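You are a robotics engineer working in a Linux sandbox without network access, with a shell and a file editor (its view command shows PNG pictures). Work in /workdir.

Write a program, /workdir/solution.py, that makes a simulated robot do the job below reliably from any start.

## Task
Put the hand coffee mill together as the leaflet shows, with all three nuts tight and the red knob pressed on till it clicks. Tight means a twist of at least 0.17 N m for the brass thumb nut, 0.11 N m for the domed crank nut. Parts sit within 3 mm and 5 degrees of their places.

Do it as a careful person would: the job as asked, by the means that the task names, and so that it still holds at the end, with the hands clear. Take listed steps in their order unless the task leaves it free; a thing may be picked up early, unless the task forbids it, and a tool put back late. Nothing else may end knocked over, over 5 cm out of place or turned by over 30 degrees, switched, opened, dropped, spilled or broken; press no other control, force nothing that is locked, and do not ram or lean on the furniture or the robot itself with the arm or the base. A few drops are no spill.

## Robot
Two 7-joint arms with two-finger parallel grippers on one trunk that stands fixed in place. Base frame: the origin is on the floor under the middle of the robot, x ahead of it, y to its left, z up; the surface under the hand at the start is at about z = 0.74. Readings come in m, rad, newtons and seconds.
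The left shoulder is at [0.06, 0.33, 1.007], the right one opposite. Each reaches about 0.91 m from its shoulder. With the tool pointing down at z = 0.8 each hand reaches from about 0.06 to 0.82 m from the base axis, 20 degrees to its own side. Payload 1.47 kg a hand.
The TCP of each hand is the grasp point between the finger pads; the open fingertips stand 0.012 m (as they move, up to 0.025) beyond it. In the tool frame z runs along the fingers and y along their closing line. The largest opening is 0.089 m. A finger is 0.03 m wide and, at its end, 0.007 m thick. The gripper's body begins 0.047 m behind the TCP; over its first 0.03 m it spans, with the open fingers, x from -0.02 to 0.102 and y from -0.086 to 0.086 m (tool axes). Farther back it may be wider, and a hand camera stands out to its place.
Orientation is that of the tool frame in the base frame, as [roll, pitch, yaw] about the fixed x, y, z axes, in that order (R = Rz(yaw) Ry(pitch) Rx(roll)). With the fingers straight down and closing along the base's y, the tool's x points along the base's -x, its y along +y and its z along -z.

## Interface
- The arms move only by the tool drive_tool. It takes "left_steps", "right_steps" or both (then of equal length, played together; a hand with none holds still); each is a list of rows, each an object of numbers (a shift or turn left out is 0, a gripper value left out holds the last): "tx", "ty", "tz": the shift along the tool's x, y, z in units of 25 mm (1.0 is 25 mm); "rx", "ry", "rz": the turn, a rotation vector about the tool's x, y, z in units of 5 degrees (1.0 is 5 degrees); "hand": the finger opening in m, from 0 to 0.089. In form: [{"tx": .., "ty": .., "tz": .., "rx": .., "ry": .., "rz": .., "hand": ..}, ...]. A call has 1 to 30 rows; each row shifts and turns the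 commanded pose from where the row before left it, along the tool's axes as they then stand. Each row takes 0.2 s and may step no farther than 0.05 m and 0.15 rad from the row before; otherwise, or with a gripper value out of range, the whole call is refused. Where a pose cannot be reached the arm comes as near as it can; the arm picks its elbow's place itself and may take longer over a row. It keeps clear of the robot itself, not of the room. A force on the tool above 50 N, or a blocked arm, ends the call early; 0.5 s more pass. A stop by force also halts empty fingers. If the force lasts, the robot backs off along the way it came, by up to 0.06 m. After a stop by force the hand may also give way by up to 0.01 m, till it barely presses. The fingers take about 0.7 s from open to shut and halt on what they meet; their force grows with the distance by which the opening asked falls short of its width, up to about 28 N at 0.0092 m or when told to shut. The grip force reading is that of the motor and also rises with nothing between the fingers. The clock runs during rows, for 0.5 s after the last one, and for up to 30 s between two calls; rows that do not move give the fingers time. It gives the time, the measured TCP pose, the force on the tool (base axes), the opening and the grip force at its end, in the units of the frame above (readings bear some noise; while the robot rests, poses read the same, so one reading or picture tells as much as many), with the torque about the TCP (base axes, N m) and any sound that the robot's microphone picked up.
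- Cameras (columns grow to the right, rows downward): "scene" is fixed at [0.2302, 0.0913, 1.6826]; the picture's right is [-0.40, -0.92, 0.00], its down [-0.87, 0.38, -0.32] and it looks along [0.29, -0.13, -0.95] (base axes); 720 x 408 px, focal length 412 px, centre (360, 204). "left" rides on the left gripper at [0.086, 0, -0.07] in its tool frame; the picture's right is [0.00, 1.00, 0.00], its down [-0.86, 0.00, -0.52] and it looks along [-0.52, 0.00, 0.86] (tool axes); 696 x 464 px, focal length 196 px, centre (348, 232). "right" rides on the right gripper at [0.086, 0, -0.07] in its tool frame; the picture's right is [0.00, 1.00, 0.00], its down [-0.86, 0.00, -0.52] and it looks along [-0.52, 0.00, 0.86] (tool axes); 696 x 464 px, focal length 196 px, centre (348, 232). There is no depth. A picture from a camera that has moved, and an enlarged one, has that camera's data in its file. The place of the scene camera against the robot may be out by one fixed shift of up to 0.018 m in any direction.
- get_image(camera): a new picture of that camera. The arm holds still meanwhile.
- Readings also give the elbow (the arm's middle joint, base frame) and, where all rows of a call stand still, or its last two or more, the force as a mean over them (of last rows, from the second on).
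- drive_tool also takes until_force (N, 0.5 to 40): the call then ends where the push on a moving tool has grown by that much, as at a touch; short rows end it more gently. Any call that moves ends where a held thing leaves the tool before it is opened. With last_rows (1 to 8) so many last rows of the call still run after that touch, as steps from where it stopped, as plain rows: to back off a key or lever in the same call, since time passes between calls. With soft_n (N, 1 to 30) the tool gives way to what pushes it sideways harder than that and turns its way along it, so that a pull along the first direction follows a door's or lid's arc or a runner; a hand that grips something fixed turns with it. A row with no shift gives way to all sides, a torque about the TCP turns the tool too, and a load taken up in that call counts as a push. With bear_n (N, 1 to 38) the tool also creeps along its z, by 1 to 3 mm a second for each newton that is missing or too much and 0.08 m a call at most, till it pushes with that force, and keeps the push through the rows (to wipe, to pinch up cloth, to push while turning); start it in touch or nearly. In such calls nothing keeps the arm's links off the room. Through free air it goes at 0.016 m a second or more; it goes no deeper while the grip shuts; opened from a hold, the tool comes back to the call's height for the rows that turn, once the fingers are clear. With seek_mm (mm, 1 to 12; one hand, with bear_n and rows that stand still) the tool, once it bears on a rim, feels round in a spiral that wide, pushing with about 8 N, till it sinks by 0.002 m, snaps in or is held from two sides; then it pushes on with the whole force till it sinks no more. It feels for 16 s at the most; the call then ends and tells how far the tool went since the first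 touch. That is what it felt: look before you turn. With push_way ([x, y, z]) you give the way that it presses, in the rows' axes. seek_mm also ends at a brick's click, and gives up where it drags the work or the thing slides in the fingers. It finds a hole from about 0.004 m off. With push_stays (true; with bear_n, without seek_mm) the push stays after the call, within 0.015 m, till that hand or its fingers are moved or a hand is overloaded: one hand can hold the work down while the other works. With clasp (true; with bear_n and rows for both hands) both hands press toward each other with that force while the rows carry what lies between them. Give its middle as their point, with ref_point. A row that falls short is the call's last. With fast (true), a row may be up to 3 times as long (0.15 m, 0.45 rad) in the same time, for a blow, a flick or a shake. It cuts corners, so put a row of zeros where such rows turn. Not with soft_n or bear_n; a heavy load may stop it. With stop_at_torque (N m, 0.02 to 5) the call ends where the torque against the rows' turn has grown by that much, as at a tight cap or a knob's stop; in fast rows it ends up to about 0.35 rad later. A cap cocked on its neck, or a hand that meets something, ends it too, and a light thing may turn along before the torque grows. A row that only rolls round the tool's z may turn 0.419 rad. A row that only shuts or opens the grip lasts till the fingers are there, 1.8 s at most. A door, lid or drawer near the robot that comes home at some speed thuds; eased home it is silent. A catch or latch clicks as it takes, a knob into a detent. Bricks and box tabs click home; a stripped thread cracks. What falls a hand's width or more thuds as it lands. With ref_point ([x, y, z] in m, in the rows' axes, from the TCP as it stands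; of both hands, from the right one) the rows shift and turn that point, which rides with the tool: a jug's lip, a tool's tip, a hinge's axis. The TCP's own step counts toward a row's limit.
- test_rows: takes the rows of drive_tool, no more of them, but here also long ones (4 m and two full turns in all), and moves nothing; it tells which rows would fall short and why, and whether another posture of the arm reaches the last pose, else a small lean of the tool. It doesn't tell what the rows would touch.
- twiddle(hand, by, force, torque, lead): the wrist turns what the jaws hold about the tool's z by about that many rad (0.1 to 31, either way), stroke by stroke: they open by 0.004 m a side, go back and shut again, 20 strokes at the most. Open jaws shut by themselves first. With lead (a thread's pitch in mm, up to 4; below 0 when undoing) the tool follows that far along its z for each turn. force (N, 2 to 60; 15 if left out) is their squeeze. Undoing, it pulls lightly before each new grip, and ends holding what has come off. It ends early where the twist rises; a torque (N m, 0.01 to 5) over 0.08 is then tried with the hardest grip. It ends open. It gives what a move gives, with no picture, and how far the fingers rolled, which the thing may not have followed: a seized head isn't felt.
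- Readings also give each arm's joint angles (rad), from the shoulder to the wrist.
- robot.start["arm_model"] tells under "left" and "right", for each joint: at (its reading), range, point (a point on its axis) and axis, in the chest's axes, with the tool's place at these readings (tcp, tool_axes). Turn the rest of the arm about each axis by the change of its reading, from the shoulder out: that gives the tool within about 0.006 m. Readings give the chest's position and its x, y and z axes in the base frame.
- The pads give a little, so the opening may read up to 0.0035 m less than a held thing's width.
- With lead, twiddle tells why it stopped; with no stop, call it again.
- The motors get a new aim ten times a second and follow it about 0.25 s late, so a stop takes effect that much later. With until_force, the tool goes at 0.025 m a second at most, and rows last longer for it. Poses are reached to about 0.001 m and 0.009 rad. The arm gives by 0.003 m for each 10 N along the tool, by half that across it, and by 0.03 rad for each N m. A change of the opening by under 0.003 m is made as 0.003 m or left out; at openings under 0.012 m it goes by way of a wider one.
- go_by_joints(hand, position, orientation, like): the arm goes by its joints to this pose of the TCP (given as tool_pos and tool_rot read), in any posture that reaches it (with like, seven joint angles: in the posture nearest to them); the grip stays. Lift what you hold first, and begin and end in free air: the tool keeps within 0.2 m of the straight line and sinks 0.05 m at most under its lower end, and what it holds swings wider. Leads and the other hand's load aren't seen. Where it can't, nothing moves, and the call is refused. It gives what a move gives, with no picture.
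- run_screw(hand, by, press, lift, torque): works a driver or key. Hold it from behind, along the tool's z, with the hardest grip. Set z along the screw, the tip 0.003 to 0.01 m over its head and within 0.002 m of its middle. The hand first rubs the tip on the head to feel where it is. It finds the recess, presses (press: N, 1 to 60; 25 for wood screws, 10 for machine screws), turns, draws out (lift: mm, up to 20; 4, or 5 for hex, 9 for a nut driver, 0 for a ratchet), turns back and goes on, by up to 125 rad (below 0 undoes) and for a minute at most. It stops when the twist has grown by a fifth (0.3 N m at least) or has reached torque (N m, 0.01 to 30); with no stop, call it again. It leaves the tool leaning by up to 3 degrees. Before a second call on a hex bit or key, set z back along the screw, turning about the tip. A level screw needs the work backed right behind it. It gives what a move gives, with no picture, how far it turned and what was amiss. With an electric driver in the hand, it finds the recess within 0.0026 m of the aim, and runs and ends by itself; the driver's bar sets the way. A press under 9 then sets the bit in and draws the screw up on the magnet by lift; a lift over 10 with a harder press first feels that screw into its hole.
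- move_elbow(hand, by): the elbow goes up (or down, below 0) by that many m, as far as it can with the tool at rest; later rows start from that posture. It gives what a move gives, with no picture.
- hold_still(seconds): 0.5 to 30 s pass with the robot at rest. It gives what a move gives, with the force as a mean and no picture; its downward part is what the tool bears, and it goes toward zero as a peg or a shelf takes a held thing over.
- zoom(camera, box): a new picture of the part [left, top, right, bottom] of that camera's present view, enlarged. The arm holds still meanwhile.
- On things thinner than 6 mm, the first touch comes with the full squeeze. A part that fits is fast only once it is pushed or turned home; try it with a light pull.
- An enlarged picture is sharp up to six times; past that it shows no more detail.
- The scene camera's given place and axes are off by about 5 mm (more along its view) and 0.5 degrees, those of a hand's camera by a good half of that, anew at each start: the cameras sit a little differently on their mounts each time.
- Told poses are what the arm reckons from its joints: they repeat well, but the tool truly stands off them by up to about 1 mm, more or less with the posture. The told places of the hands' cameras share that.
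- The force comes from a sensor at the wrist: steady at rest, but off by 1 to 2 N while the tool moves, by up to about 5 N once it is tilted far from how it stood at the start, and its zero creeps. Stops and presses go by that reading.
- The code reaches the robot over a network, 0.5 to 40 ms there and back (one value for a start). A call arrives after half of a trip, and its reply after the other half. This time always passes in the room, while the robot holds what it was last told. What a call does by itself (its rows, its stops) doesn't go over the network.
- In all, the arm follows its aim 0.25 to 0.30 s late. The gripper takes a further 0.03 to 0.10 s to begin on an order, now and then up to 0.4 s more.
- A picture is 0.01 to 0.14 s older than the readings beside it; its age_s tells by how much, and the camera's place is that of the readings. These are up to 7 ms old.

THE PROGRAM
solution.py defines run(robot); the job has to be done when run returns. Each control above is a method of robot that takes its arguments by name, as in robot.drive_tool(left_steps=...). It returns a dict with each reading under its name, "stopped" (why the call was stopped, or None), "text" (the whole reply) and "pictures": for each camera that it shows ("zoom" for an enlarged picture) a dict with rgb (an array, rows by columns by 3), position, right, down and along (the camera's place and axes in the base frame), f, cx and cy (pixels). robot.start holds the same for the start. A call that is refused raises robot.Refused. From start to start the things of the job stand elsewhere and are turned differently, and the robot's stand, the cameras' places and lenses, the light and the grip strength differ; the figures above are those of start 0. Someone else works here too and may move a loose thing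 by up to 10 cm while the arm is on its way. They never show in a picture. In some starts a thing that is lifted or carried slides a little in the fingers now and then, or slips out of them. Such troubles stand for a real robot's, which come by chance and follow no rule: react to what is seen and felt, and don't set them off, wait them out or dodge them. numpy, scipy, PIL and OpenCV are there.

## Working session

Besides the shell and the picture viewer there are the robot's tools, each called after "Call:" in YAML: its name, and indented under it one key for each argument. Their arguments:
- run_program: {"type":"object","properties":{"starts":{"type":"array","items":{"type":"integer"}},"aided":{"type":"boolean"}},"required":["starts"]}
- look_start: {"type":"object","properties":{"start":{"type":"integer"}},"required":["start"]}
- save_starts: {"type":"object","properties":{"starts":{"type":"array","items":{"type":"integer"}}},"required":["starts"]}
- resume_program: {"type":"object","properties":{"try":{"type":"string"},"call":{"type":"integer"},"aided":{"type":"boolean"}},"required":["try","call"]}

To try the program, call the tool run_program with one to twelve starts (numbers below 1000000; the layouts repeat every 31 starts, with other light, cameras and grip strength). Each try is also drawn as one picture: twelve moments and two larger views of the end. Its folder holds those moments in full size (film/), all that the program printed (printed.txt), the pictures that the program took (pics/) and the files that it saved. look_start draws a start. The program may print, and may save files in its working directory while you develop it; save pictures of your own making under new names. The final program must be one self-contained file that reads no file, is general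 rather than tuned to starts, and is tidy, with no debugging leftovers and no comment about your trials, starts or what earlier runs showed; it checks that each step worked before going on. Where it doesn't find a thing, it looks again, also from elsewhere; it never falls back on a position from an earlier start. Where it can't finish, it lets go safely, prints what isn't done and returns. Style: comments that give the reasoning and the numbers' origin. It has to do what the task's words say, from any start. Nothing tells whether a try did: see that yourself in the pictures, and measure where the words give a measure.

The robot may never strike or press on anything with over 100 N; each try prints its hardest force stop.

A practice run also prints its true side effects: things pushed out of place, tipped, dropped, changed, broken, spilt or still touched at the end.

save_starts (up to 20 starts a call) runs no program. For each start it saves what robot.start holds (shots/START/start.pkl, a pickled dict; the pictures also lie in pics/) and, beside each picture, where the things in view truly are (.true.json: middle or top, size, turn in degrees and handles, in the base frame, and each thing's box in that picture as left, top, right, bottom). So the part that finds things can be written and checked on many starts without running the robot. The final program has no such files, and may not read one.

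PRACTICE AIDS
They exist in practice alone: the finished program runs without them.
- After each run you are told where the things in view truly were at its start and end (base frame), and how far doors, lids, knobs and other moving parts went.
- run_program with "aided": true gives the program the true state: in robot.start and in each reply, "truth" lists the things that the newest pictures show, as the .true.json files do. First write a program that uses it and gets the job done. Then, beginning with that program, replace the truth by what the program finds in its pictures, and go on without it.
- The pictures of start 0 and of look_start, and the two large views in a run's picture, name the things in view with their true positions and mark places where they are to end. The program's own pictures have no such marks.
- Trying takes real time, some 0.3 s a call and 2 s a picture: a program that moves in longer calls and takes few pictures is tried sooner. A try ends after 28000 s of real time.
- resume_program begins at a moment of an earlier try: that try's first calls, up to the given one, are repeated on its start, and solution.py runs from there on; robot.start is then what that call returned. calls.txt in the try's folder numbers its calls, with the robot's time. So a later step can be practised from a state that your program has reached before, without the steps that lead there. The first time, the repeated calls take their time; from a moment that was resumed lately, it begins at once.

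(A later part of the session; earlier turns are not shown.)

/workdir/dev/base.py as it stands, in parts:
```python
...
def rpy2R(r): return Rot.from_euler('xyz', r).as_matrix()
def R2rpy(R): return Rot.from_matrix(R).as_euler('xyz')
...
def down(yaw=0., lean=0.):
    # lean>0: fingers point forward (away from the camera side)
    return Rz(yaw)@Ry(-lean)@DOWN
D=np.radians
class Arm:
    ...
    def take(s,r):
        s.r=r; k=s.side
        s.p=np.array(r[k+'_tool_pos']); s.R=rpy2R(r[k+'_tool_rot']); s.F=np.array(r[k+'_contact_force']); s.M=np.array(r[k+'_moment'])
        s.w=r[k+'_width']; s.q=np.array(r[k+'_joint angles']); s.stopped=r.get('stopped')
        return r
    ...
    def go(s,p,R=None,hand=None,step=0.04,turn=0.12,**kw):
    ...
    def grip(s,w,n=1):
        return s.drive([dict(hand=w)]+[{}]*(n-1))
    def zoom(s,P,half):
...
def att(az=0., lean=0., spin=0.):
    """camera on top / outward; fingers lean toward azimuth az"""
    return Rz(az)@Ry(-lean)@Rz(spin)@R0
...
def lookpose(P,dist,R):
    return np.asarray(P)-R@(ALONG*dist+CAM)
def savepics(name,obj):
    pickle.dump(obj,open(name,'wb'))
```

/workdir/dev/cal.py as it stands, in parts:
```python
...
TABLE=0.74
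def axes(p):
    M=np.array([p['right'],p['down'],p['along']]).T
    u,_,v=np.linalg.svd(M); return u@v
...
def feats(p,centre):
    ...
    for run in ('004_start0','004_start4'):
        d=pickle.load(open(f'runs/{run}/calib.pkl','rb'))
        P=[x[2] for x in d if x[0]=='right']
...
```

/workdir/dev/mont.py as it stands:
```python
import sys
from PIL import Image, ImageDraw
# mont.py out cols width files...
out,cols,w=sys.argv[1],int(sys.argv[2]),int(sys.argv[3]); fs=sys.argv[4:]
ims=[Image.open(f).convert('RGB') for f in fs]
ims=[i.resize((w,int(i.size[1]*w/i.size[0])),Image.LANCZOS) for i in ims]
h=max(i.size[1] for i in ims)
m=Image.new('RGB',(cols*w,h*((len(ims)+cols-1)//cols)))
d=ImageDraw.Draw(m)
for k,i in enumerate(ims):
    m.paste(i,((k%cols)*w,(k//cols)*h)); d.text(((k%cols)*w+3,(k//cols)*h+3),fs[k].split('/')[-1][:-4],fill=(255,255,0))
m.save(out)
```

View /workdir/pics/t.png

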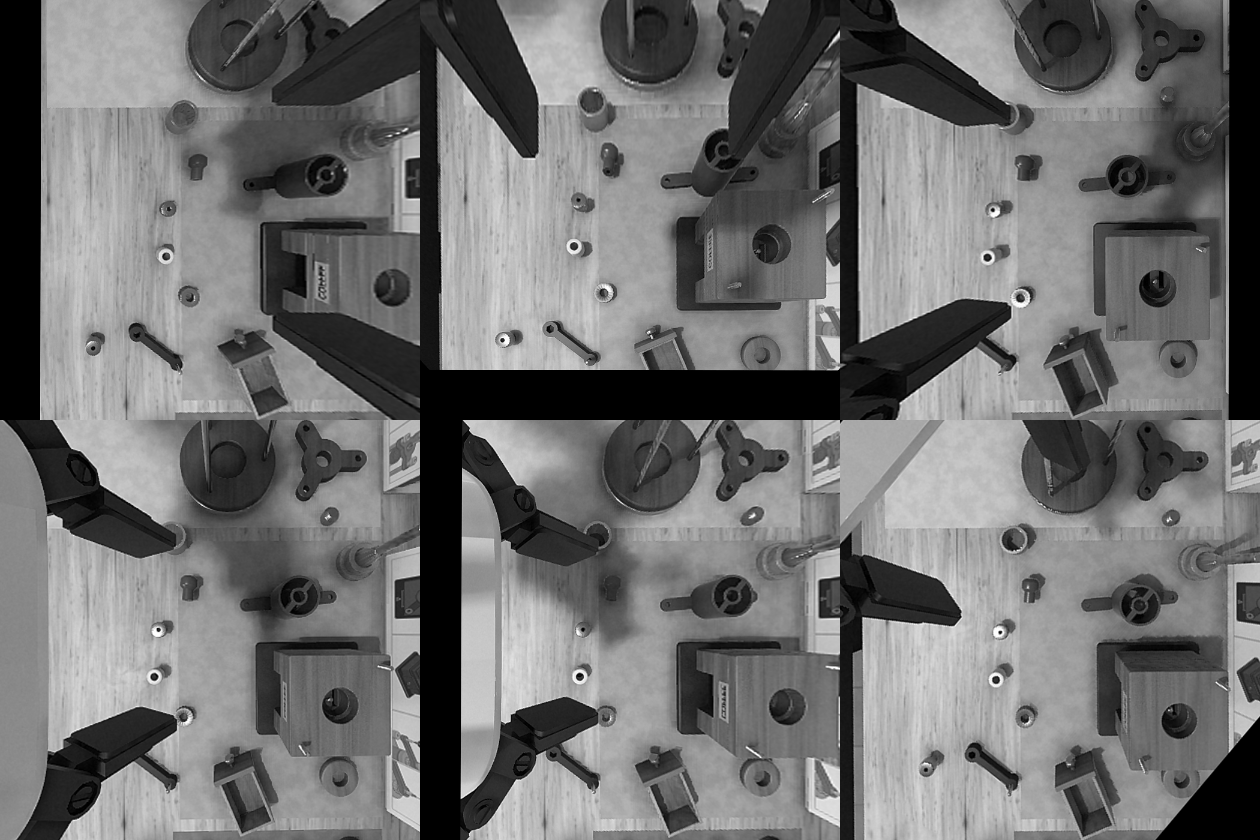

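```bash
cd /workdir; cat > dev/cal2.py <<'EOF'
from cal import *
np.set_printoptions(suppress=True,precision=2,linewidth=150)
def matches(pics,centre):
    F=[feats(p,centre) for p in pics]
    I,J,A,B=[],[],[],[]
    for i in range(len(pics)):
        for j in range(i):
            mm=[m for m,n in cv2.BFMatcher().knnMatch(F[i][1],F[j][1],k=2) if m.distance<0.75*n.distance and np.linalg.norm(F[i][3][m.queryIdx]-F[j][3][m.trainIdx])<20]
            if len(mm)<15: continue
            a=F[i][3][[m.queryIdx for m in mm]];b=F[j][3][[m.trainIdx for m in mm]]
            H,inl=cv2.findHomography(a,b,cv2.RANSAC,0.8)
            if inl.sum()<15: continue
            for m,k in zip(mm,inl.ravel()):
                if k: I.append(i);J.append(j);A.append(F[i][0][m.queryIdx]);B.append(F[j][0][m.trainIdx])
    return map(np.array,(I,J,A,B))
for run in ('004_start0','004_start4'):
    d=[x for x in pickle.load(open(f'runs/{run}/calib.pkl','rb')) if x[0]=='right']
    pics=[x[2] for x in d]
    I,J,A,B=matches(pics,(0.55,-0.03))
    Ms=np.array([axes(p) for p in pics]);Cs=np.array([p['position'] for p in pics]);p=pics[0]
    n=len(pics)
    def res(x):
        def rays(uv):
            v=(uv-[p['cx']+x[7],p['cy']+x[8]])/(p['f']*(1+x[9]))
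            v=v*(1+x[10]*(v**2).sum(1))[:,None]
            return np.c_[v,np.ones(len(uv))]
        a,b=rays(A),rays(B)
        e=x[11:].reshape(n,6)
        M=Rot.from_rotvec(e[:,3:]).as_matrix()@Ms@Rot.from_rotvec(x[3:6]).as_matrix();C=Cs+Ms@x[:3]+e[:,:3]
        da=np.einsum('nij,nj->ni',M[I],a);db=np.einsum('nij,nj->ni',M[J],b)
        z=TABLE+x[6]
        Pa=C[I]+da*((z-C[I,2])/da[:,2])[:,None];Pb=C[J]+db*((z-C[J,2])/db[:,2])[:,None]
        return np.r_[(Pa-Pb)[:,:2].ravel()*1000,e.ravel()*1000*0.3,x[6]*1e4]
    s=least_squares(res,np.zeros(11+6*n),loss='soft_l1',f_scale=.5,x_scale='jac',max_nfev=40)
    r=np.linalg.norm(res(s.x)[:2*len(I)].reshape(-1,2),axis=1)
    print(run,len(r),np.median(r),s.x[:7]*1000,s.x[7:9],s.x[9:11]*100)
    for k in range(n):
        Rt=d[k][4]
        print(d[k][1],s.x[11:].reshape(n,6)[k]*1000,((I==k)|(J==k)).sum(), Rt.T@(Cs[k]-d[k][3])*1000, Rot.from_matrix((d[0][4].T@Ms[0]).T@Rt.T@Ms[k]).as_rotvec()*1000, pics[k].get('age_s'))
EOF
cd dev; sed -i "s#runs/{run}#/workdir/runs/{run}#" cal2.py; python3 cal2.py
```

```text
004_start0 2681 0.0024796773183119823 [  0.06   0.66 329.55  -8.98   1.05   3.06   0.  ] [0.64 2.32] [ 3.3  -0.24]
(180, 0) [ 15.36  -0.83 -26.46  -0.     0.     0.  ] 592 [ 86.6   -0.36 -69.7 ] [-0.  0.  0.] 0.042
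(180, -25) [ 0.47 -0.63 -0.1  -0.    0.    0.  ] 288 [ 86.81  -0.78 -70.47] [ 0.36  0.12 -1.26] 0.023
(135, 0) [ 0.8   0.22  0.94 -0.   -0.    0.  ] 554 [ 86.05  -0.62 -70.23] [ 0.07  0.58 -1.5 ] 0.018
(90, 0) [ 0.32  1.38  0.38  0.    0.   -0.  ] 358 [ 85.89  -0.28 -69.86] [ 0.61  0.54 -0.41] 0.02
(45, 10) [-0.73 -2.6  -0.21 -0.    0.    0.  ] 531 [ 86.11  -0.07 -70.17] [-0.77  0.26  0.61] 0.023
(0, 10) [-0.29 -0.24 -0.27 -0.    0.   -0.  ] 316 [ 86.05   0.39 -70.29] [-0.09  0.25 -1.6 ] 0.015
(0, 30) [ 0.5  -1.17  0.11 -0.   -0.    0.01] 400 [ 85.8   -0.09 -70.58] [ 1.53  2.22 -0.28] 0.021
(0, 50) [ 0.21  0.71  0.25 -0.   -0.   -0.  ] 215 [ 86.04   0.11 -70.3 ] [ 1.77  1.4  -1.16] 0.026
(40, 45) [-2.79  0.09 -1.36  0.    0.01 -0.01] 598 [ 85.99   0.54 -70.51] [-0.22  0.65  0.91] 0.038
(40, 20) [ 5.97  4.58 30.05  0.    0.    0.  ] 505 [ 85.94   0.14 -70.28] [ 0.6   1.04 -1.71] 0.041
(40, 30) [ -1.05  98.41 -30.18   0.    -0.    -0.  ] 708 [ 85.99   0.07 -70.31] [ 0.54  1.2  -0.04] 0.028
(-20, 30) [ -0.3  100.75   0.66   0.     0.    -0.  ] 297 [ 86.01   0.27 -70.48] [ 0.71  1.22 -1.63] 0.036
004_start4 3919 0.004728004004485405 [ -0.4    1.12 327.7    1.69  -2.84  -0.4    0.  ] [ 0.08 -0.17] [ 0.81 -0.74]
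(180, 0) [ 15.67  -0.87 -25.35  -0.    -0.    -0.01] 895 [ 86.54   0.8  -69.53] [-0.  0. -0.] 0.024
(180, -25) [-2.43 -0.91 -0.56 -0.02  0.01  0.02] 592 [ 85.98   0.94 -70.14] [-0.31 -1.09  1.03] 0.029
(135, 0) [-0.08  0.67  1.    0.01 -0.01 -0.04] 684 [ 86.41   0.36 -70.1 ] [-0.98 -1.63  0.32] 0.052
(90, 0) [ 1.05 -0.    0.18  0.   -0.    0.01] 552 [ 86.66  -0.55 -70.07] [-1.47 -0.9  -0.88] 0.032
(45, 10) [-0.67 -0.66 -0.44 -0.02  0.    0.02] 920 [ 86.94  -0.41 -69.91] [-2.03 -0.41  0.98] 0.046
(0, 10) [-0.75 -1.88  0.85  0.   -0.    0.01] 555 [ 86.56  -0.47 -69.82] [-3.35  0.34  1.21] 0.026
(0, 30) [-0.03 -1.54  0.77 -0.01 -0.02  0.05] 536 [ 86.79  -0.53 -70.05] [-2.09  0.52  1.8 ] 0.034
(0, 50) [-2.04 -1.14 -0.62 -0.02  0.    0.01] 379 [ 86.33  -1.11 -70.1 ] [-2.66  1.24 -0.57] 0.051
(40, 45) [0.78 0.06 0.71 0.02 0.01 0.01] 797 [ 86.56  -0.2  -69.66] [-2.36 -0.66  2.  ] 0.031
(40, 20) [ 5.16  3.32 29.01 -0.01  0.01 -0.  ] 716 [ 86.92  -0.8  -69.65] [-3.73 -0.65  0.66] 0.046
(40, 30) [ -0.75  97.47 -28.35   0.04   0.01  -0.  ] 939 [ 86.74  -0.39 -69.78] [-3.69 -1.01  1.64] 0.045
(-20, 30) [-0.06 98.69 -1.14 -0.    0.03 -0.07] 273 [ 86.2   -0.77 -70.37] [-2.54  0.07  0.11] 0.034
```

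```bash
cd /workdir/dev; python3 - <<'EOF'
s=open('cal2.py').read()
s=s.replace("return np.r_[(Pa-Pb)[:,:2].ravel()*1000,e.ravel()*1000*0.3,x[6]*1e4]","""v=np.einsum('ni,nij->nj',Pa-C[J],M[J]); w=np.einsum('ni,nij->nj',Pb-C[I],M[I])
        return np.r_[((v[:,:2]/v[:,2:]-b[:,:2])*196).ravel(),e.ravel()*1000*0.3,x[6]*1e4]""")
open('cal2.py','w').write(s)
EOF
python3 cal2.py | cut -c1-80
```

```text
004_start0 2681 0.47452356100144055 [  0.53  -0.37  -0.35 -16.76  -0.23   4.75  
(180, 0) [ 0.62 -0.99  1.88  4.7  16.42  3.21] 592 [ 86.6   -0.36 -69.7 ] [-0.  
(180, -25) [-0.48 -0.17 -1.01  0.51  4.67  6.53] 288 [ 86.81  -0.78 -70.47] [ 0.
(135, 0) [-0.47  0.83  1.36 -0.74 11.22 -1.33] 554 [ 86.05  -0.62 -70.23] [ 0.07
(90, 0) [ 1.83  0.69 -1.44 -3.54 17.36 -6.01] 358 [ 85.89  -0.28 -69.86] [ 0.61 
(45, 10) [ 1.88 -0.38 -1.96 -0.13 17.32 -0.85] 531 [ 86.11  -0.07 -70.17] [-0.77
(0, 10) [ 1.54  0.79 -2.68 -2.07 18.24  1.64] 316 [ 86.05   0.39 -70.29] [-0.09 
(0, 30) [-1.67  0.31 -0.54 -1.55  4.1   3.62] 400 [ 85.8   -0.09 -70.58] [ 1.53 
(0, 50) [-5.27 -1.39 -0.55 -0.76 -5.15 -0.14] 215 [ 86.04   0.11 -70.3 ] [ 1.77 
(40, 45) [-5.34 -6.88 -4.93 21.3  -3.78 -0.63] 598 [ 85.99   0.54 -70.51] [-0.22
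(40, 20) [ 2.7   1.05  0.75 -1.16 11.99  0.2 ] 505 [ 85.94   0.14 -70.28] [ 0.6 
(40, 30) [-4.42  0.56  0.66 11.17 -3.52 -2.06] 708 [ 85.99   0.07 -70.31] [ 0.54
(-20, 30) [ 1.82  0.26  0.37  7.38 13.55 -0.59] 297 [ 86.01   0.27 -70.48] [ 0.7
004_start4 3919 0.28551873202640043 [ 1.45 -1.38  0.54 -0.82 -2.6  -0.19  0.  ] 
(180, 0) [-0.05 -0.25 -0.04 -0.04 -0.07 -0.51] 895 [ 86.54   0.8  -69.53] [-0.  
(180, -25) [-0.41 -0.17 -0.72  0.16  0.01  1.71] 592 [ 85.98   0.94 -70.14] [-0.
(135, 0) [ 0.31  0.59 -0.15 -0.55  0.47 -2.03] 684 [ 86.41   0.36 -70.1 ] [-0.98
(90, 0) [ 0.87  0.34 -0.27 -0.16 -0.17 -1.08] 552 [ 86.66  -0.55 -70.07] [-1.47 
(45, 10) [ 0.94  0.22 -0.16 -0.99  0.12 -0.32] 920 [ 86.94  -0.41 -69.91] [-2.03
(0, 10) [ 0.95 -0.49 -0.2  -0.09  0.22  0.54] 555 [ 86.56  -0.47 -69.82] [-3.35 
(0, 30) [-0.17  0.17  0.32 -0.11 -1.12  1.02] 536 [ 86.79  -0.53 -70.05] [-2.09 
(0, 50) [-1.17  0.49 -0.17 -0.65 -2.58  0.75] 379 [ 86.33  -1.11 -70.1 ] [-2.66 
(40, 45) [-1.71 -1.04 -1.2   3.55 -0.68  1.24] 797 [ 86.56  -0.2  -69.66] [-2.36
(40, 20) [ 0.16 -0.21 -0.51 -2.44  3.98  0.23] 716 [ 86.92  -0.8  -69.65] [-3.73
(40, 30) [-1.69 -0.39 -0.1   2.28  0.42  0.06] 939 [ 86.74  -0.39 -69.78] [-3.69
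(-20, 30) [ 1.39  0.66  0.66 -2.53  8.03 -1.83] 273 [ 86.2   -0.77 -70.37] [-2.5
```

```bash
cd /workdir; cat >> dev/base.py <<'EOF'
class Kin:
    def __init__(s,start,side):
        m=start['arm_model'][side]; c=np.array(start['chest position'])
        s.q0=np.array(m['at']); s.lim=np.array(m['range']); s.pt=np.array(m['point'])+c
        s.ax=np.array(m['axis']); s.ax/=np.linalg.norm(s.ax,axis=1)[:,None]
        s.tcp=np.array(m['tcp'])+c; s.Rt=rpy2R(start[side+'_tool_rot'])
    def fk(s,q):
        R=np.eye(3);t=np.zeros(3);P=[];A=[]
        Rs=Rot.from_rotvec(s.ax*(q-s.q0)[:,None]).as_matrix()
        for i in range(7):
            P.append(R@s.pt[i]+t);A.append(R@s.ax[i])
            t=t+R@(s.pt[i]-Rs[i]@s.pt[i]);R=R@Rs[i]
        return R@s.tcp+t,R@s.Rt,np.array(P),np.array(A)
    def ik(s,p,R,seed,rest=None):
        q=np.array(seed,float)
        for it in range(80):
            p1,R1,P,A=s.fk(q)
            e=np.r_[p-p1,0.3*Rot.from_matrix(R@R1.T).as_rotvec()]
            J=np.vstack([np.cross(A,p1-P).T,0.3*A.T])
            Ji=J.T@np.linalg.inv(J@J.T+1e-4*np.eye(6))
            dq=Ji@e
            if it<50:
                g=np.zeros(7); g[2]=-0.3*q[2]
                dq+=g-Ji@(J@g)
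            q=np.clip(q+dq*min(1,0.4/np.abs(dq).max()),s.lim[:,0],s.lim[:,1])
        return q,np.linalg.norm(e)
EOF
cat > dev/e3.py <<'EOF'
def run(robot):
    L=Arm(robot,'left'); R=Arm(robot,'right')
    log=open('log.txt','w')
    def gj(A,p,Rr,seed):
        K=Kin(robot.start,A.side); q,e=K.ik(np.array(p),Rr,seed)
        t0=A.r['clock'];t=time.time()
        try:
            A.take(robot.go_by_joints(hand=A.side,position=list(map(float,p)),orientation=list(map(float,R2rpy(Rr))),like=list(map(float,q))))
        except robot.Refused as x: print('refused',x,file=log)
        print(A.side,np.round(q,2),round(e,4),A.q,A.p-p,np.round(K.fk(A.q)[0]-A.p,4),np.round(Rot.from_matrix(A.R@Rr.T).as_rotvec(),4),A.r['clock'],time.time()-t,file=log)
    gj(L,[0.42,0.3,1.0],att(0,D(20)),[0,0.3,0,1.7,0,1,0]); print(L.r['text'],file=log)
    gj(R,[0.42,-0.15,0.9],att(0,D(20)),[0,0.3,0,1.7,0,1,0])
    data=[]
    for A in (R,L):
      for w in (0.089,0.06,0.03,0.012,0.0):
        A.grip(w); print(w,A.w,A.r['clock'],A.r[A.side+'_gripper_force'],file=log)
        data.append((A.side,A.w,robot.get_image(camera=A.side)['pictures'][A.side]))
        data.append((A.side,A.w,robot.zoom(camera=A.side,box=[218,235,478,408])['pictures']['zoom']))
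    L.grip(0.089)
    # look at the right gripper with the left camera
    gj(R,[0.45,-0.12,0.92],att(0,0),R.q)
    Rr=att(D(-90),D(75))
    gj(L,lookpose([0.46,-0.12,0.97],0.33,Rr),Rr,[-0.3,0.3,0,1.7,1,1,0])
    for az in (0,90):
      R.go([0.45,-0.12,0.92],att(D(az),0))
      for w in (0.089,0.03):
        R.grip(w)
        r=robot.zoom(camera='left',box=[218,145,478,318]); R.take(r)
        data.append(('ext',R.w,r['pictures']['zoom'],R.p,R.R))
    savepics('grip.pkl',data)
EOF
cat dev/base.py dev/e3.py > solution.py
```

```text
(no output)
```

Call:
run_program:
  starts: [0]

```text
start 0: the program crashed; ended at 27 s after 38 calls; force stops 0; side effects: none; picture: runs/005_start0/film.png
truly, at the start (base frame, m): grounds drawer middle [0.565, 0.121, 0.759], turned -101.0 degrees; ring burr middle [0.43, -0.003, 0.752], turned 39.0 degrees; burr spindle middle [0.743, -0.24, 0.816], turned -90.0 degrees; bean hopper middle [0.632, -0.179, 0.765], turned -48.0 degrees; white bearing bush middle [0.414, -0.152, 0.751], turned -171.0 degrees; wooden hopper cover middle [0.706, 0.134, 0.745], turned -4.0 degrees; brass spacer collar middle [0.464, 0.169, 0.745], turned 39.0 degrees; crank arm middle [0.343, 0.128, 0.753], turned -159.0 degrees; brass thumb nut middle [0.544, 0.039, 0.749], turned -114.0 degrees; brass thumb nut middle [0.491, -0.143, 0.749], turned -144.0 degrees; domed crank nut middle [0.493, 0.041, 0.751], turned -115.0 degrees; red crank knob middle [0.659, -0.299, 0.754], turned 169.0 degrees; black handwheel middle [0.498, 0.248, 0.746], turned -90.0 degrees; black handwheel middle [0.574, 0.248, 0.746], turned -90.0 degrees; black handwheel middle [0.65, 0.248, 0.746], turned -90.0 degrees; coffee mill box middle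 [0.66, -0.035, 0.791], turned -90.0 degrees
truly, at the end (base frame, m): grounds drawer middle [0.565, 0.121, 0.759], turned -101.0 degrees; ring burr middle [0.43, -0.003, 0.752], turned 39.0 degrees; burr spindle middle [0.743, -0.24, 0.816], turned -90.0 degrees; bean hopper middle [0.632, -0.179, 0.765], turned -48.0 degrees; white bearing bush middle [0.414, -0.152, 0.751], turned -171.0 degrees; wooden hopper cover middle [0.706, 0.134, 0.745], turned -4.0 degrees; brass spacer collar middle [0.464, 0.169, 0.745], turned 39.0 degrees; crank arm middle [0.343, 0.128, 0.753], turned -159.0 degrees; brass thumb nut middle [0.544, 0.039, 0.749], turned -114.0 degrees; brass thumb nut middle [0.491, -0.143, 0.749], turned -144.0 degrees; domed crank nut middle [0.493, 0.041, 0.751], turned -115.0 degrees; red crank knob middle [0.659, -0.299, 0.754], turned 169.0 degrees; coffee mill box middle [0.66, -0.035, 0.791], turned -90.0 degrees; drip tower stand middle [0.533, -0.395, 0.854], turned -90.0 degrees; spindle rest middle [0.743, -0.24, 0.753], turned -90.0 degrees; black handwheel middle [0.498, 0.248, 0.746], turned -90.0 degrees
Traceback (most recent call last):
  File "solution.py", line 118, in run
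    r=robot.zoom(camera='left',box=[218,145,478,318]); R.take(r)
                                                       ~~~~~~^^^
  File "solution.py", line 19, in take
    s.p=np.array(r[k+'_tool_pos']); s.R=rpy2R(r[k+'_tool_rot']); s.F=np.array(r[k+'_contact_force']); s.M=np.array(r[k+'_moment'])
                 ~^^^^^^^^^^^^^^^
KeyError: 'right_tool_pos'
```

```bash
cd /workdir; cat runs/005*/log.txt; ls runs/005*/pics | grep png | tr '\n' ' '; Z=($(ls runs/005*/pics/*zoom.png)); python3 dev/mont.py pics/m1.png 2 696 ${Z[0]} ${Z[2]} ${Z[4]} ${Z[10]} ${Z[12]} ${Z[13]}
```

```text
left [ 0.1  -0.67  0.    2.64 -0.05  0.82  0.12] 0.0 [ 0.077 -0.668  0.019  2.644 -0.028  0.815  0.115] [0.0003 0.0002 0.0003] [-0.0001  0.0002 -0.0002] [-0.0015 -0.0029  0.0025] 3.9 3.017526626586914
clock: 3.9
left_tool_pos: [0.4203, 0.3002, 1.0003]
left_tool_rot: [3.14, -0.352, 0.003]
left_contact_force: [0.2, 0.1, -0.1]
left_moment: [0.01, 0.01, -0.01]
left_width: 0.0887
left_gripper_force: 0.1
left_joint angles: [0.077, -0.668, 0.019, 2.644, -0.028, 0.815, 0.115]
left_elbow: [-0.0799, 0.34, 1.27]
right_tool_pos: [0.3579, -0.1593, 1.1201]
right_tool_rot: [3.14, 0.002, -3.142]
right_contact_force: [-0.4, -0.2, 0.3]
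right_moment: [0.03, -0.05, -0.01]
right_width: 0.0887
right_gripper_force: 0.0
right_joint angles: [1.134, -0.503, -0.442, 2.019, -0.206, 1.58, -2.403]
right_elbow: [0.0382, -0.4301, 1.2871]
chest position: [0.0001, -0.0, 1.0069]
chest axes: [[1.0, 0.0, 0.0], [0.0, 1.0, 0.0], [0.0, 0.0, 1.0]]
right [ 0.51 -0.31  0.    2.66 -0.36  0.5   0.8 ] 0.0 [ 0.443 -0.305  0.066  2.669 -0.318  0.49   0.77 ] [ 0.0002  0.     -0.0002] [ 0.0001 -0.0005 -0.0008] [ 0.0015 -0.0009  0.0005] 8.2 4.062323570251465
0.089 0.0887 9.0 0.1
0.06 0.06 10.2 0.1
0.03 0.0299 11.5 0.0
0.012 0.0121 12.5 0.0
0.0 0.0 13.6 22.3
0.089 0.0887 14.4 0.1
0.06 0.06 15.7 0.1
0.03 0.0299 16.7 0.2
0.012 0.0121 17.7 0.0
0.0 0.0 18.8 22.6
right [ 0.49 -0.03 -0.    2.22 -0.    0.96  0.49] 0.0 [ 4.970e-01 -3.300e-02 -2.000e-03  2.218e+00 -2.000e-03  9.580e-01
  4.970e-01] [-0.0002 -0.0002  0.0005] [ 0.0002  0.0003 -0.    ] [-0.0016  0.     -0.002 ] 21.5 1.0081238746643066
left [ 0.11 -0.18  0.    2.27  1.39  1.35 -2.05] 0.0 [ 0.129 -0.183 -0.016  2.265  1.395  1.347 -2.051] [ 0.0003     -0.00015166  0.00032704] [0.0003 0.0002 0.0006] [-0.003  -0.0017 -0.0008] 24.7 2.453996181488037
000_left.png 000_right.png 000_scene.png 005_right.png 006_zoom.png 008_right.png 009_zoom.png 011_right.png 012_zoom.png 014_right.png 015_zoom.png 018_right.png 019_zoom.png 021_left.png 022_zoom.png 024_left.png 025_zoom.png 027_left.png 028_zoom.png 030_left.png 031_zoom.png 034_left.png 035_zoom.png 042_zoom.png 
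```

View /workdir/pics/m1.png

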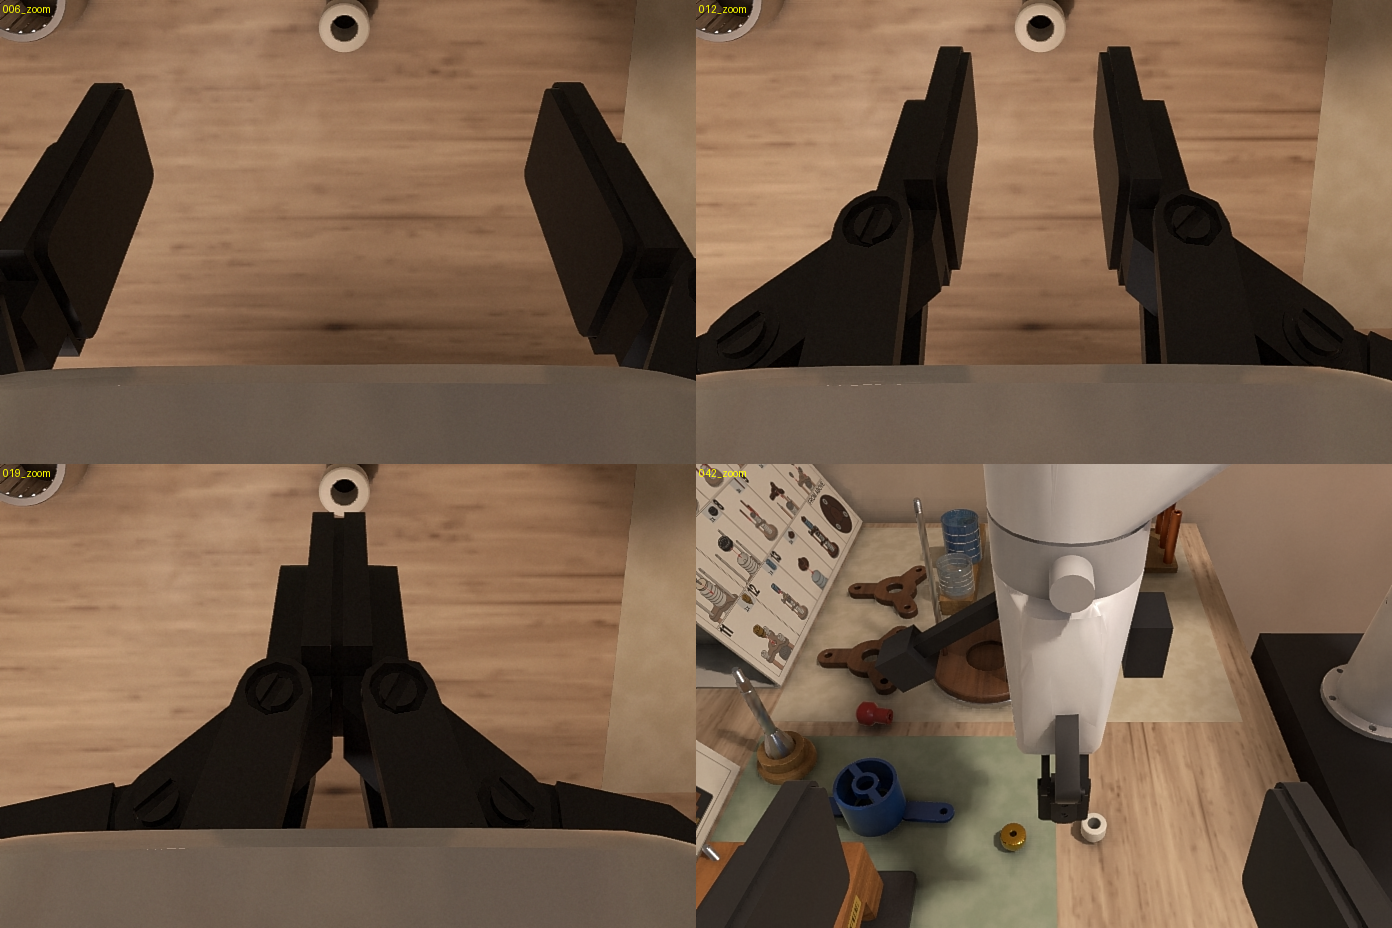

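```bash
cd /workdir; cat > dev/e4.py <<'EOF'
def run(robot):
    L=Arm(robot,'left'); R=Arm(robot,'right')
    data=[]
    for A,sg in ((L,1),(R,-1)):
        A.go([0.38,0.16*sg,0.9],down())
    for w in (0.089,0.05,0.02):
        r=robot.drive_tool(left_steps=[dict(hand=w)],right_steps=[dict(hand=w)])
        for A in (L,R):
            A.take(r)
            data.append((A.side,A.w,robot.zoom(camera=A.side,box=[218,235,478,408])['pictures']['zoom'],A.p,A.R))
    savepics('grip.pkl',data)
EOF
cat dev/base.py dev/e4.py > solution.py
cat > dev/fing.py <<'EOF'
import numpy as np, cv2, pickle, glob, json
from scipy.spatial.transform import Rotation as Rot
from scipy.optimize import least_squares
from scipy.ndimage import map_coordinates
np.set_printoptions(suppress=True,precision=2,linewidth=150)
CAM=np.array([0.086,0,-0.07])
d=pickle.load(open('/workdir/shots/0/start.pkl','rb'))
acc=[]
for s in range(16):
    d=pickle.load(open(f'/workdir/shots/{s}/start.pkl','rb'))
    for k in ('left','right'):
        p=d['pictures'][k];R=Rot.from_euler('xyz',d[k+'_tool_rot']).as_matrix()
        M=R.T@np.array([p['right'],p['down'],p['along']]).T
        acc.append(np.r_[R.T@(p['position']-np.array(d[k+'_tool_pos']))*1000,np.degrees(np.arctan2(-M[0,2],M[2,2])),M[1,2]*1000,M[0,0]*1000])
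acc=np.array(acc);print(acc.mean(0),acc.std(0))
EOF
python3 dev/fing.py
```

```text
[ 86.28   0.12 -69.64  31.13  -0.03  -0.17] [0.49 0.5  0.66 0.06 0.93 1.13]
```

Call:
run_program:
  starts: [31,33,34]
  aided: true

```text
start 31: the program ran to its end; ended at 6 s after 11 calls; force stops 0; side effects: none; picture: runs/006_start31/film.png
truly, at the start (base frame, m): grounds drawer middle [0.565, 0.121, 0.759], turned -101.0 degrees; ring burr middle [0.43, -0.002, 0.752], turned 39.0 degrees; burr spindle middle [0.743, -0.24, 0.816], turned -90.0 degrees; bean hopper middle [0.632, -0.179, 0.765], turned -48.0 degrees; white bearing bush middle [0.414, -0.152, 0.751], turned -171.0 degrees; wooden hopper cover middle [0.706, 0.135, 0.745], turned -4.0 degrees; brass spacer collar middle [0.464, 0.17, 0.745], turned 39.0 degrees; crank arm middle [0.342, 0.129, 0.753], turned -159.0 degrees; brass thumb nut middle [0.544, 0.04, 0.749], turned -114.0 degrees; brass thumb nut middle [0.491, -0.143, 0.749], turned -144.0 degrees; domed crank nut middle [0.493, 0.041, 0.751], turned -115.0 degrees; red crank knob middle [0.659, -0.298, 0.754], turned 169.0 degrees; black handwheel middle [0.498, 0.248, 0.746], turned -90.0 degrees; black handwheel middle [0.574, 0.248, 0.746], turned -90.0 degrees; drip tower stand middle [0.533, -0.395, 0.854], turned -90.0 degrees; blue index cap middle [0.462, 0.428, 0.747], turned -90.0 degrees
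truly, at the end (base frame, m): grounds drawer middle [0.565, 0.121, 0.759], turned -101.0 degrees; ring burr middle [0.43, -0.002, 0.752], turned 39.0 degrees; burr spindle middle [0.743, -0.24, 0.816], turned -90.0 degrees; bean hopper middle [0.632, -0.179, 0.765], turned -48.0 degrees; white bearing bush middle [0.414, -0.152, 0.751], turned -171.0 degrees; wooden hopper cover middle [0.706, 0.135, 0.745], turned -4.0 degrees; brass spacer collar middle [0.464, 0.17, 0.745], turned 39.0 degrees; crank arm middle [0.342, 0.129, 0.753], turned -159.0 degrees; brass thumb nut middle [0.544, 0.04, 0.749], turned -114.0 degrees; brass thumb nut middle [0.491, -0.143, 0.749], turned -144.0 degrees; domed crank nut middle [0.493, 0.041, 0.751], turned -115.0 degrees; red crank knob middle [0.659, -0.298, 0.754], turned 169.0 degrees; black handwheel middle [0.498, 0.248, 0.746], turned -90.0 degrees; black handwheel middle [0.574, 0.248, 0.746], turned -90.0 degrees; drip tower stand middle [0.533, -0.395, 0.854], turned -90.0 degrees; blue index cap middle [0.462, 0.428, 0.747], turned -90.0 degrees

start 33: the program ran to its end; ended at 6 s after 11 calls; force stops 0; side effects: none; picture: runs/006_start33/film.png
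truly, at the start (base frame, m): grounds drawer middle [0.454, 0.125, 0.759], turned -28.0 degrees; ring burr middle [0.651, -0.297, 0.752], turned 173.0 degrees; burr spindle middle [0.743, -0.24, 0.816], turned -90.0 degrees; bean hopper middle [0.638, -0.17, 0.765], turned -45.0 degrees; white bearing bush middle [0.608, 0.124, 0.751], turned -135.0 degrees; wooden hopper cover middle [0.694, 0.152, 0.745], turned -94.0 degrees; brass spacer collar middle [0.401, -0.137, 0.745], turned -1.0 degrees; crank arm middle [0.496, -0.031, 0.753], turned -85.0 degrees; brass thumb nut middle [0.452, -0.195, 0.749], turned -124.0 degrees; brass thumb nut middle [0.403, 0.0, 0.749], turned -22.0 degrees; domed crank nut middle [0.517, -0.144, 0.751], turned -157.0 degrees; red crank knob middle [0.441, -0.071, 0.754], turned -56.0 degrees; black handwheel middle [0.498, 0.248, 0.746], turned -90.0 degrees; black handwheel middle [0.574, 0.248, 0.746], turned -90.0 degrees; drip tower stand middle [0.533, -0.395, 0.854], turned -90.0 degrees; coffee mill box middle [0.66, -0.035, 0.791], turned -90.0 degrees
truly, at the end (base frame, m): grounds drawer middle [0.454, 0.125, 0.759], turned -28.0 degrees; ring burr middle [0.651, -0.297, 0.752], turned 173.0 degrees; burr spindle middle [0.743, -0.24, 0.816], turned -90.0 degrees; bean hopper middle [0.638, -0.17, 0.765], turned -45.0 degrees; white bearing bush middle [0.608, 0.124, 0.751], turned -135.0 degrees; wooden hopper cover middle [0.694, 0.152, 0.745], turned -94.0 degrees; brass spacer collar middle [0.401, -0.137, 0.745], turned -1.0 degrees; crank arm middle [0.496, -0.031, 0.753], turned -85.0 degrees; brass thumb nut middle [0.452, -0.195, 0.749], turned -124.0 degrees; brass thumb nut middle [0.403, 0.0,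 0.749], turned -22.0 degrees; domed crank nut middle [0.517, -0.144, 0.751], turned -157.0 degrees; red crank knob middle [0.441, -0.071, 0.754], turned -56.0 degrees; black handwheel middle [0.498, 0.248, 0.746], turned -90.0 degrees; black handwheel middle [0.574, 0.248, 0.746], turned -90.0 degrees; drip tower stand middle [0.533, -0.395, 0.854], turned -90.0 degrees; blue index cap middle [0.462, 0.428, 0.747], turned -90.0 degrees

start 34: the program ran to its end; ended at 7 s after 11 calls; force stops 0; side effects: none; picture: runs/006_start34/film.png
truly, at the start (base frame, m): grounds drawer middle [0.55, 0.219, 0.759], turned -12.0 degrees; ring burr middle [0.504, -0.05, 0.752], turned 135.0 degrees; burr spindle middle [0.743, -0.14, 0.816], turned -90.0 degrees; bean hopper middle [0.638, -0.07, 0.765], turned -45.0 degrees; white bearing bush middle [0.404, -0.063, 0.751], turned -179.0 degrees; wooden hopper cover middle [0.707, 0.197, 0.745], turned -82.0 degrees; brass spacer collar middle [0.672, 0.266, 0.745], turned 8.0 degrees; crank arm middle [0.468, 0.113, 0.753], turned -84.0 degrees; brass thumb nut middle [0.414, 0.037, 0.749], turned 74.0 degrees; brass thumb nut middle [0.372, 0.144, 0.749], turned -28.0 degrees; domed crank nut middle [0.461, 0.011, 0.751], turned -92.0 degrees; red crank knob middle [0.336, -0.103, 0.754], turned 156.0 degrees; black handwheel middle [0.498, 0.348, 0.746], turned -90.0 degrees; black handwheel middle [0.574, 0.348, 0.746], turned -90.0 degrees; black handwheel middle [0.65, 0.348, 0.746], turned -90.0 degrees; coffee mill box middle [0.66, 0.065, 0.791], turned -90.0 degrees
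truly, at the end (base frame, m): grounds drawer middle [0.55, 0.219, 0.759], turned -12.0 degrees; ring burr middle [0.504, -0.05, 0.752], turned 135.0 degrees; burr spindle middle [0.743, -0.14, 0.816], turned -90.0 degrees; bean hopper middle [0.638, -0.07, 0.765], turned -45.0 degrees; white bearing bush middle [0.404, -0.063, 0.751], turned -179.0 degrees; wooden hopper cover middle [0.707, 0.197, 0.745], turned -82.0 degrees; brass spacer collar middle [0.672, 0.266, 0.745], turned 8.0 degrees; crank arm middle [0.468, 0.113, 0.753], turned -84.0 degrees; brass thumb nut middle [0.414, 0.037, 0.749], turned 74.0 degrees; brass thumb nut middle [0.372, 0.144, 0.749], turned -28.0 degrees; domed crank nut middle [0.461, 0.011, 0.751], turned -92.0 degrees; red crank knob middle [0.336, -0.103, 0.754], turned 156.0 degrees; drip tower stand middle [0.533, -0.295, 0.854], turned -90.0 degrees; black handwheel middle [0.498, 0.348, 0.746], turned -90.0 degrees; black handwheel middle [0.574, 0.348, 0.746], turned -90.0 degrees; white stone filter middle [0.403, -0.432, 0.757], turned -90.0 degrees
```

```bash
cd /workdir; cat > dev/fing.py <<'EOF'
import numpy as np, cv2, pickle, glob, json
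from scipy.spatial.transform import Rotation as Rot
from scipy.optimize import least_squares
from scipy.ndimage import map_coordinates
np.set_printoptions(suppress=True,precision=2,linewidth=150)
CAM=np.array([86,0,-70.]); a=np.radians(31.13)
M0=np.array([[0,1,0],[-np.cos(a),0,-np.sin(a)],[-np.sin(a),0,np.cos(a)]]).T
names='a b c d e g zt y0 L'.split()
S0=np.array([15,7,14,13,1,14,25,9,55.])
def edges(w,S):
    a,b,c,d,e,g,zt,y0,L=S
    h=w*500; z=zt-L+np.sqrt(L*L-(h-y0)**2)
    E=[((a,h+2.8,z),(a,h+b-.8,z),(0,0,1),6),((a,h+b,z-1.5),(a,h+b,z-c+2.5),(0,1,0),12),
       ((a,h+d,z-c-2),(a,h+d,z-c-14),(0,1,0),12),
       ((9,h,z-e),(-9,h,z-e),(0,-1,0),12),((-g,h,z-5),(-g,h,z-30),(0,-1,0),14)]
    if w<0.06: E.append(((a,h+b+2.5,z-c),(a,h+d-.8,z-c),(0,0,1),6))
    P,T,N,K=[],[],[],[]
    for sg in (1,-1):
        m=np.array([1,sg,1])
        for k,(p,q,n,cnt) in enumerate(E):
            p=np.array(p)*m;q=np.array(q)*m
            P+=list(np.linspace(p,q,cnt));T+=[(q-p)/np.linalg.norm(q-p)]*cnt;N+=[np.array(n)*m]*cnt;K+=[k]*cnt
    return np.array(P),np.array(T),np.array(N),np.array(K)
def proj(p,x,P):
    v=(P-CAM-x[:3])@(Rot.from_rotvec(x[3:]/1000).as_matrix()@M0)
    return np.array([p['cx'],p['cy']])+p['f']*v[:,:2]/v[:,2:]
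def measure(p,x,w,S,rng):
    P,T,N,K=edges(w,S);u=proj(p,x,P);t=proj(p,x,P+T*.1)-u;n=np.c_[-t[:,1],t[:,0]];n/=np.linalg.norm(n,axis=1)[:,None]
    n*=np.sign(((proj(p,x,P+N*.1)-u)*n).sum(1))[:,None]
    g=cv2.GaussianBlur(p['rgb'].astype(np.float32).mean(2),(0,0),.8)
    s=np.arange(-rng,rng+.01,.5); uv=u[:,None]+s[None,:,None]*n[:,None]
    I=map_coordinates(g,[uv[...,1]-.5,uv[...,0]-.5],order=1,mode='nearest')
    G=np.gradient(I,axis=1);k=G[:,1:-1].argmax(1)+1;i=np.arange(len(k))
    off=s[k]+.5*.5*(G[i,k-1]-G[i,k+1])/np.minimum(G[i,k-1]-2*G[i,k]+G[i,k+1],-1e-6)
    return u+n*off[:,None],n,G[i,k],K
sets={}
for f in sorted(glob.glob('/workdir/runs/006*/grip.pkl')):
    for side,w,p,_,_ in pickle.load(open(f,'rb')): sets.setdefault((f[-16:-9],side),[]).append((w,p))
keys=list(sets);X=np.zeros((len(keys),6));S=S0.copy()
for it,rng in enumerate((25,20,12,8,5,3,3)):
    obs=[[measure(p,X[i],w,S,rng) for w,p in sets[k]] for i,k in enumerate(keys)]
    def res(v,split=False):
        S=v[:9];X=v[9:].reshape(-1,6);r=[]
        for i,k in enumerate(keys):
            for (w,p),(u,n,g,K) in zip(sets[k],obs[i]):
                r.append(((proj(p,X[i],edges(w,S)[0])-u)*n).sum(1))
        if split: return r
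        return np.r_[np.concatenate(r),X[:,:3].ravel()*.05,X[:,3:].ravel()*.03,(S-S0)*(1 if it<2 else .1)]
    v=least_squares(res,np.r_[S,X.ravel()],loss='soft_l1' if it<5 else 'cauchy',f_scale=.5,max_nfev=15).x;S=v[:9];X=v[9:].reshape(-1,6)
    print(rng,np.median(np.abs(np.concatenate(res(v,True)))),dict(zip(names,S.round(2).tolist())))
print(X)
r=res(v,True)
for j in range(3):
    K=obs[0][j][3]; rr=np.array(r[j::3]); half=np.arange(len(K))<len(K)//2
    print([ (np.median(rr[:,(K==k)&half]).round(2).item(),np.median(rr[:,(K==k)&~half]).round(2).item()) for k in np.unique(K)])
ims=[]
for w,p in sets[keys[0]][::2]:
    im=p['rgb'][...,::-1].copy();im=cv2.convertScaleAbs(im,alpha=1.6)
    for u in proj(p,X[0],edges(w,S)[0]): cv2.circle(im,(int(u[0]*16-8),int(u[1]*16-8)),16,(0,255,0),-1,shift=4)
    ims.append(im)
cv2.imwrite('/workdir/pics/t.png',np.hstack(ims))
pickle.dump((keys,X,S),open('/workdir/dev/fing.pkl','wb'))
EOF
python3 dev/fing.py
```

```text
25 1.9766917415675607 {'a': 15.43, 'b': 7.27, 'c': 18.01, 'd': 11.54, 'e': 0.04, 'g': 14.27, 'zt': 25.5, 'y0': 9.37, 'L': 54.11}
20 0.8387659552627771 {'a': 14.98, 'b': 7.28, 'c': 18.11, 'd': 10.75, 'e': -0.11, 'g': 14.89, 'zt': 24.87, 'y0': 9.07, 'L': 54.94}
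12 0.6419948762597478 {'a': -37.89, 'b': 7.18, 'c': 17.77, 'd': 10.56, 'e': -1.06, 'g': 67.95, 'zt': 23.35, 'y0': 9.19, 'L': 55.2}
8 1.3079721154601076 {'a': -83.36, 'b': 7.21, 'c': 17.87, 'd': 10.61, 'e': -1.08, 'g': 113.34, 'zt': 23.3, 'y0': 8.64, 'L': 56.15}
5 0.8480879519525815 {'a': -83.16, 'b': 7.11, 'c': 17.85, 'd': 10.49, 'e': -0.61, 'g': 113.3, 'zt': 23.09, 'y0': 8.93, 'L': 54.93}
3 0.5858306855745901 {'a': -82.81, 'b': 6.95, 'c': 17.74, 'd': 10.22, 'e': -0.4, 'g': 113.19, 'zt': 22.69, 'y0': 9.4, 'L': 54.14}
3 0.5876761727412286 {'a': -82.75, 'b': 6.93, 'c': 17.75, 'd': 10.14, 'e': 0.05, 'g': 113.16, 'zt': 22.68, 'y0': 9.74, 'L': 53.2}
[[ -99.2    -2.04    0.83   -3.67   -8.85   -3.36]
 [-101.29    0.38    0.97   -0.17  -16.8    -4.41]
 [-102.4     2.91    5.01   -7.91   -1.89    0.11]
 [ -92.67   -1.03    5.38  -18.81  -81.12    3.32]
 [ -95.81   -0.5    -0.66   -4.35  -23.23   -6.84]
 [ -92.86    0.89   -4.34   -1.88  -30.31   -2.24]]
[(-0.48, -0.18), (-0.1, 0.07), (-0.65, -0.1), (0.07, 0.01), (0.03, -0.28)]
[(0.5, 0.02), (0.3, -0.07), (0.56, 0.13), (-0.76, -1.02), (0.01, -0.08), (0.17, -0.01)]
[(-0.15, 0.2), (0.01, -0.37), (-0.03, -0.82), (-0.77, -1.04), (0.23, 0.25), (-0.11, -0.08)]
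```

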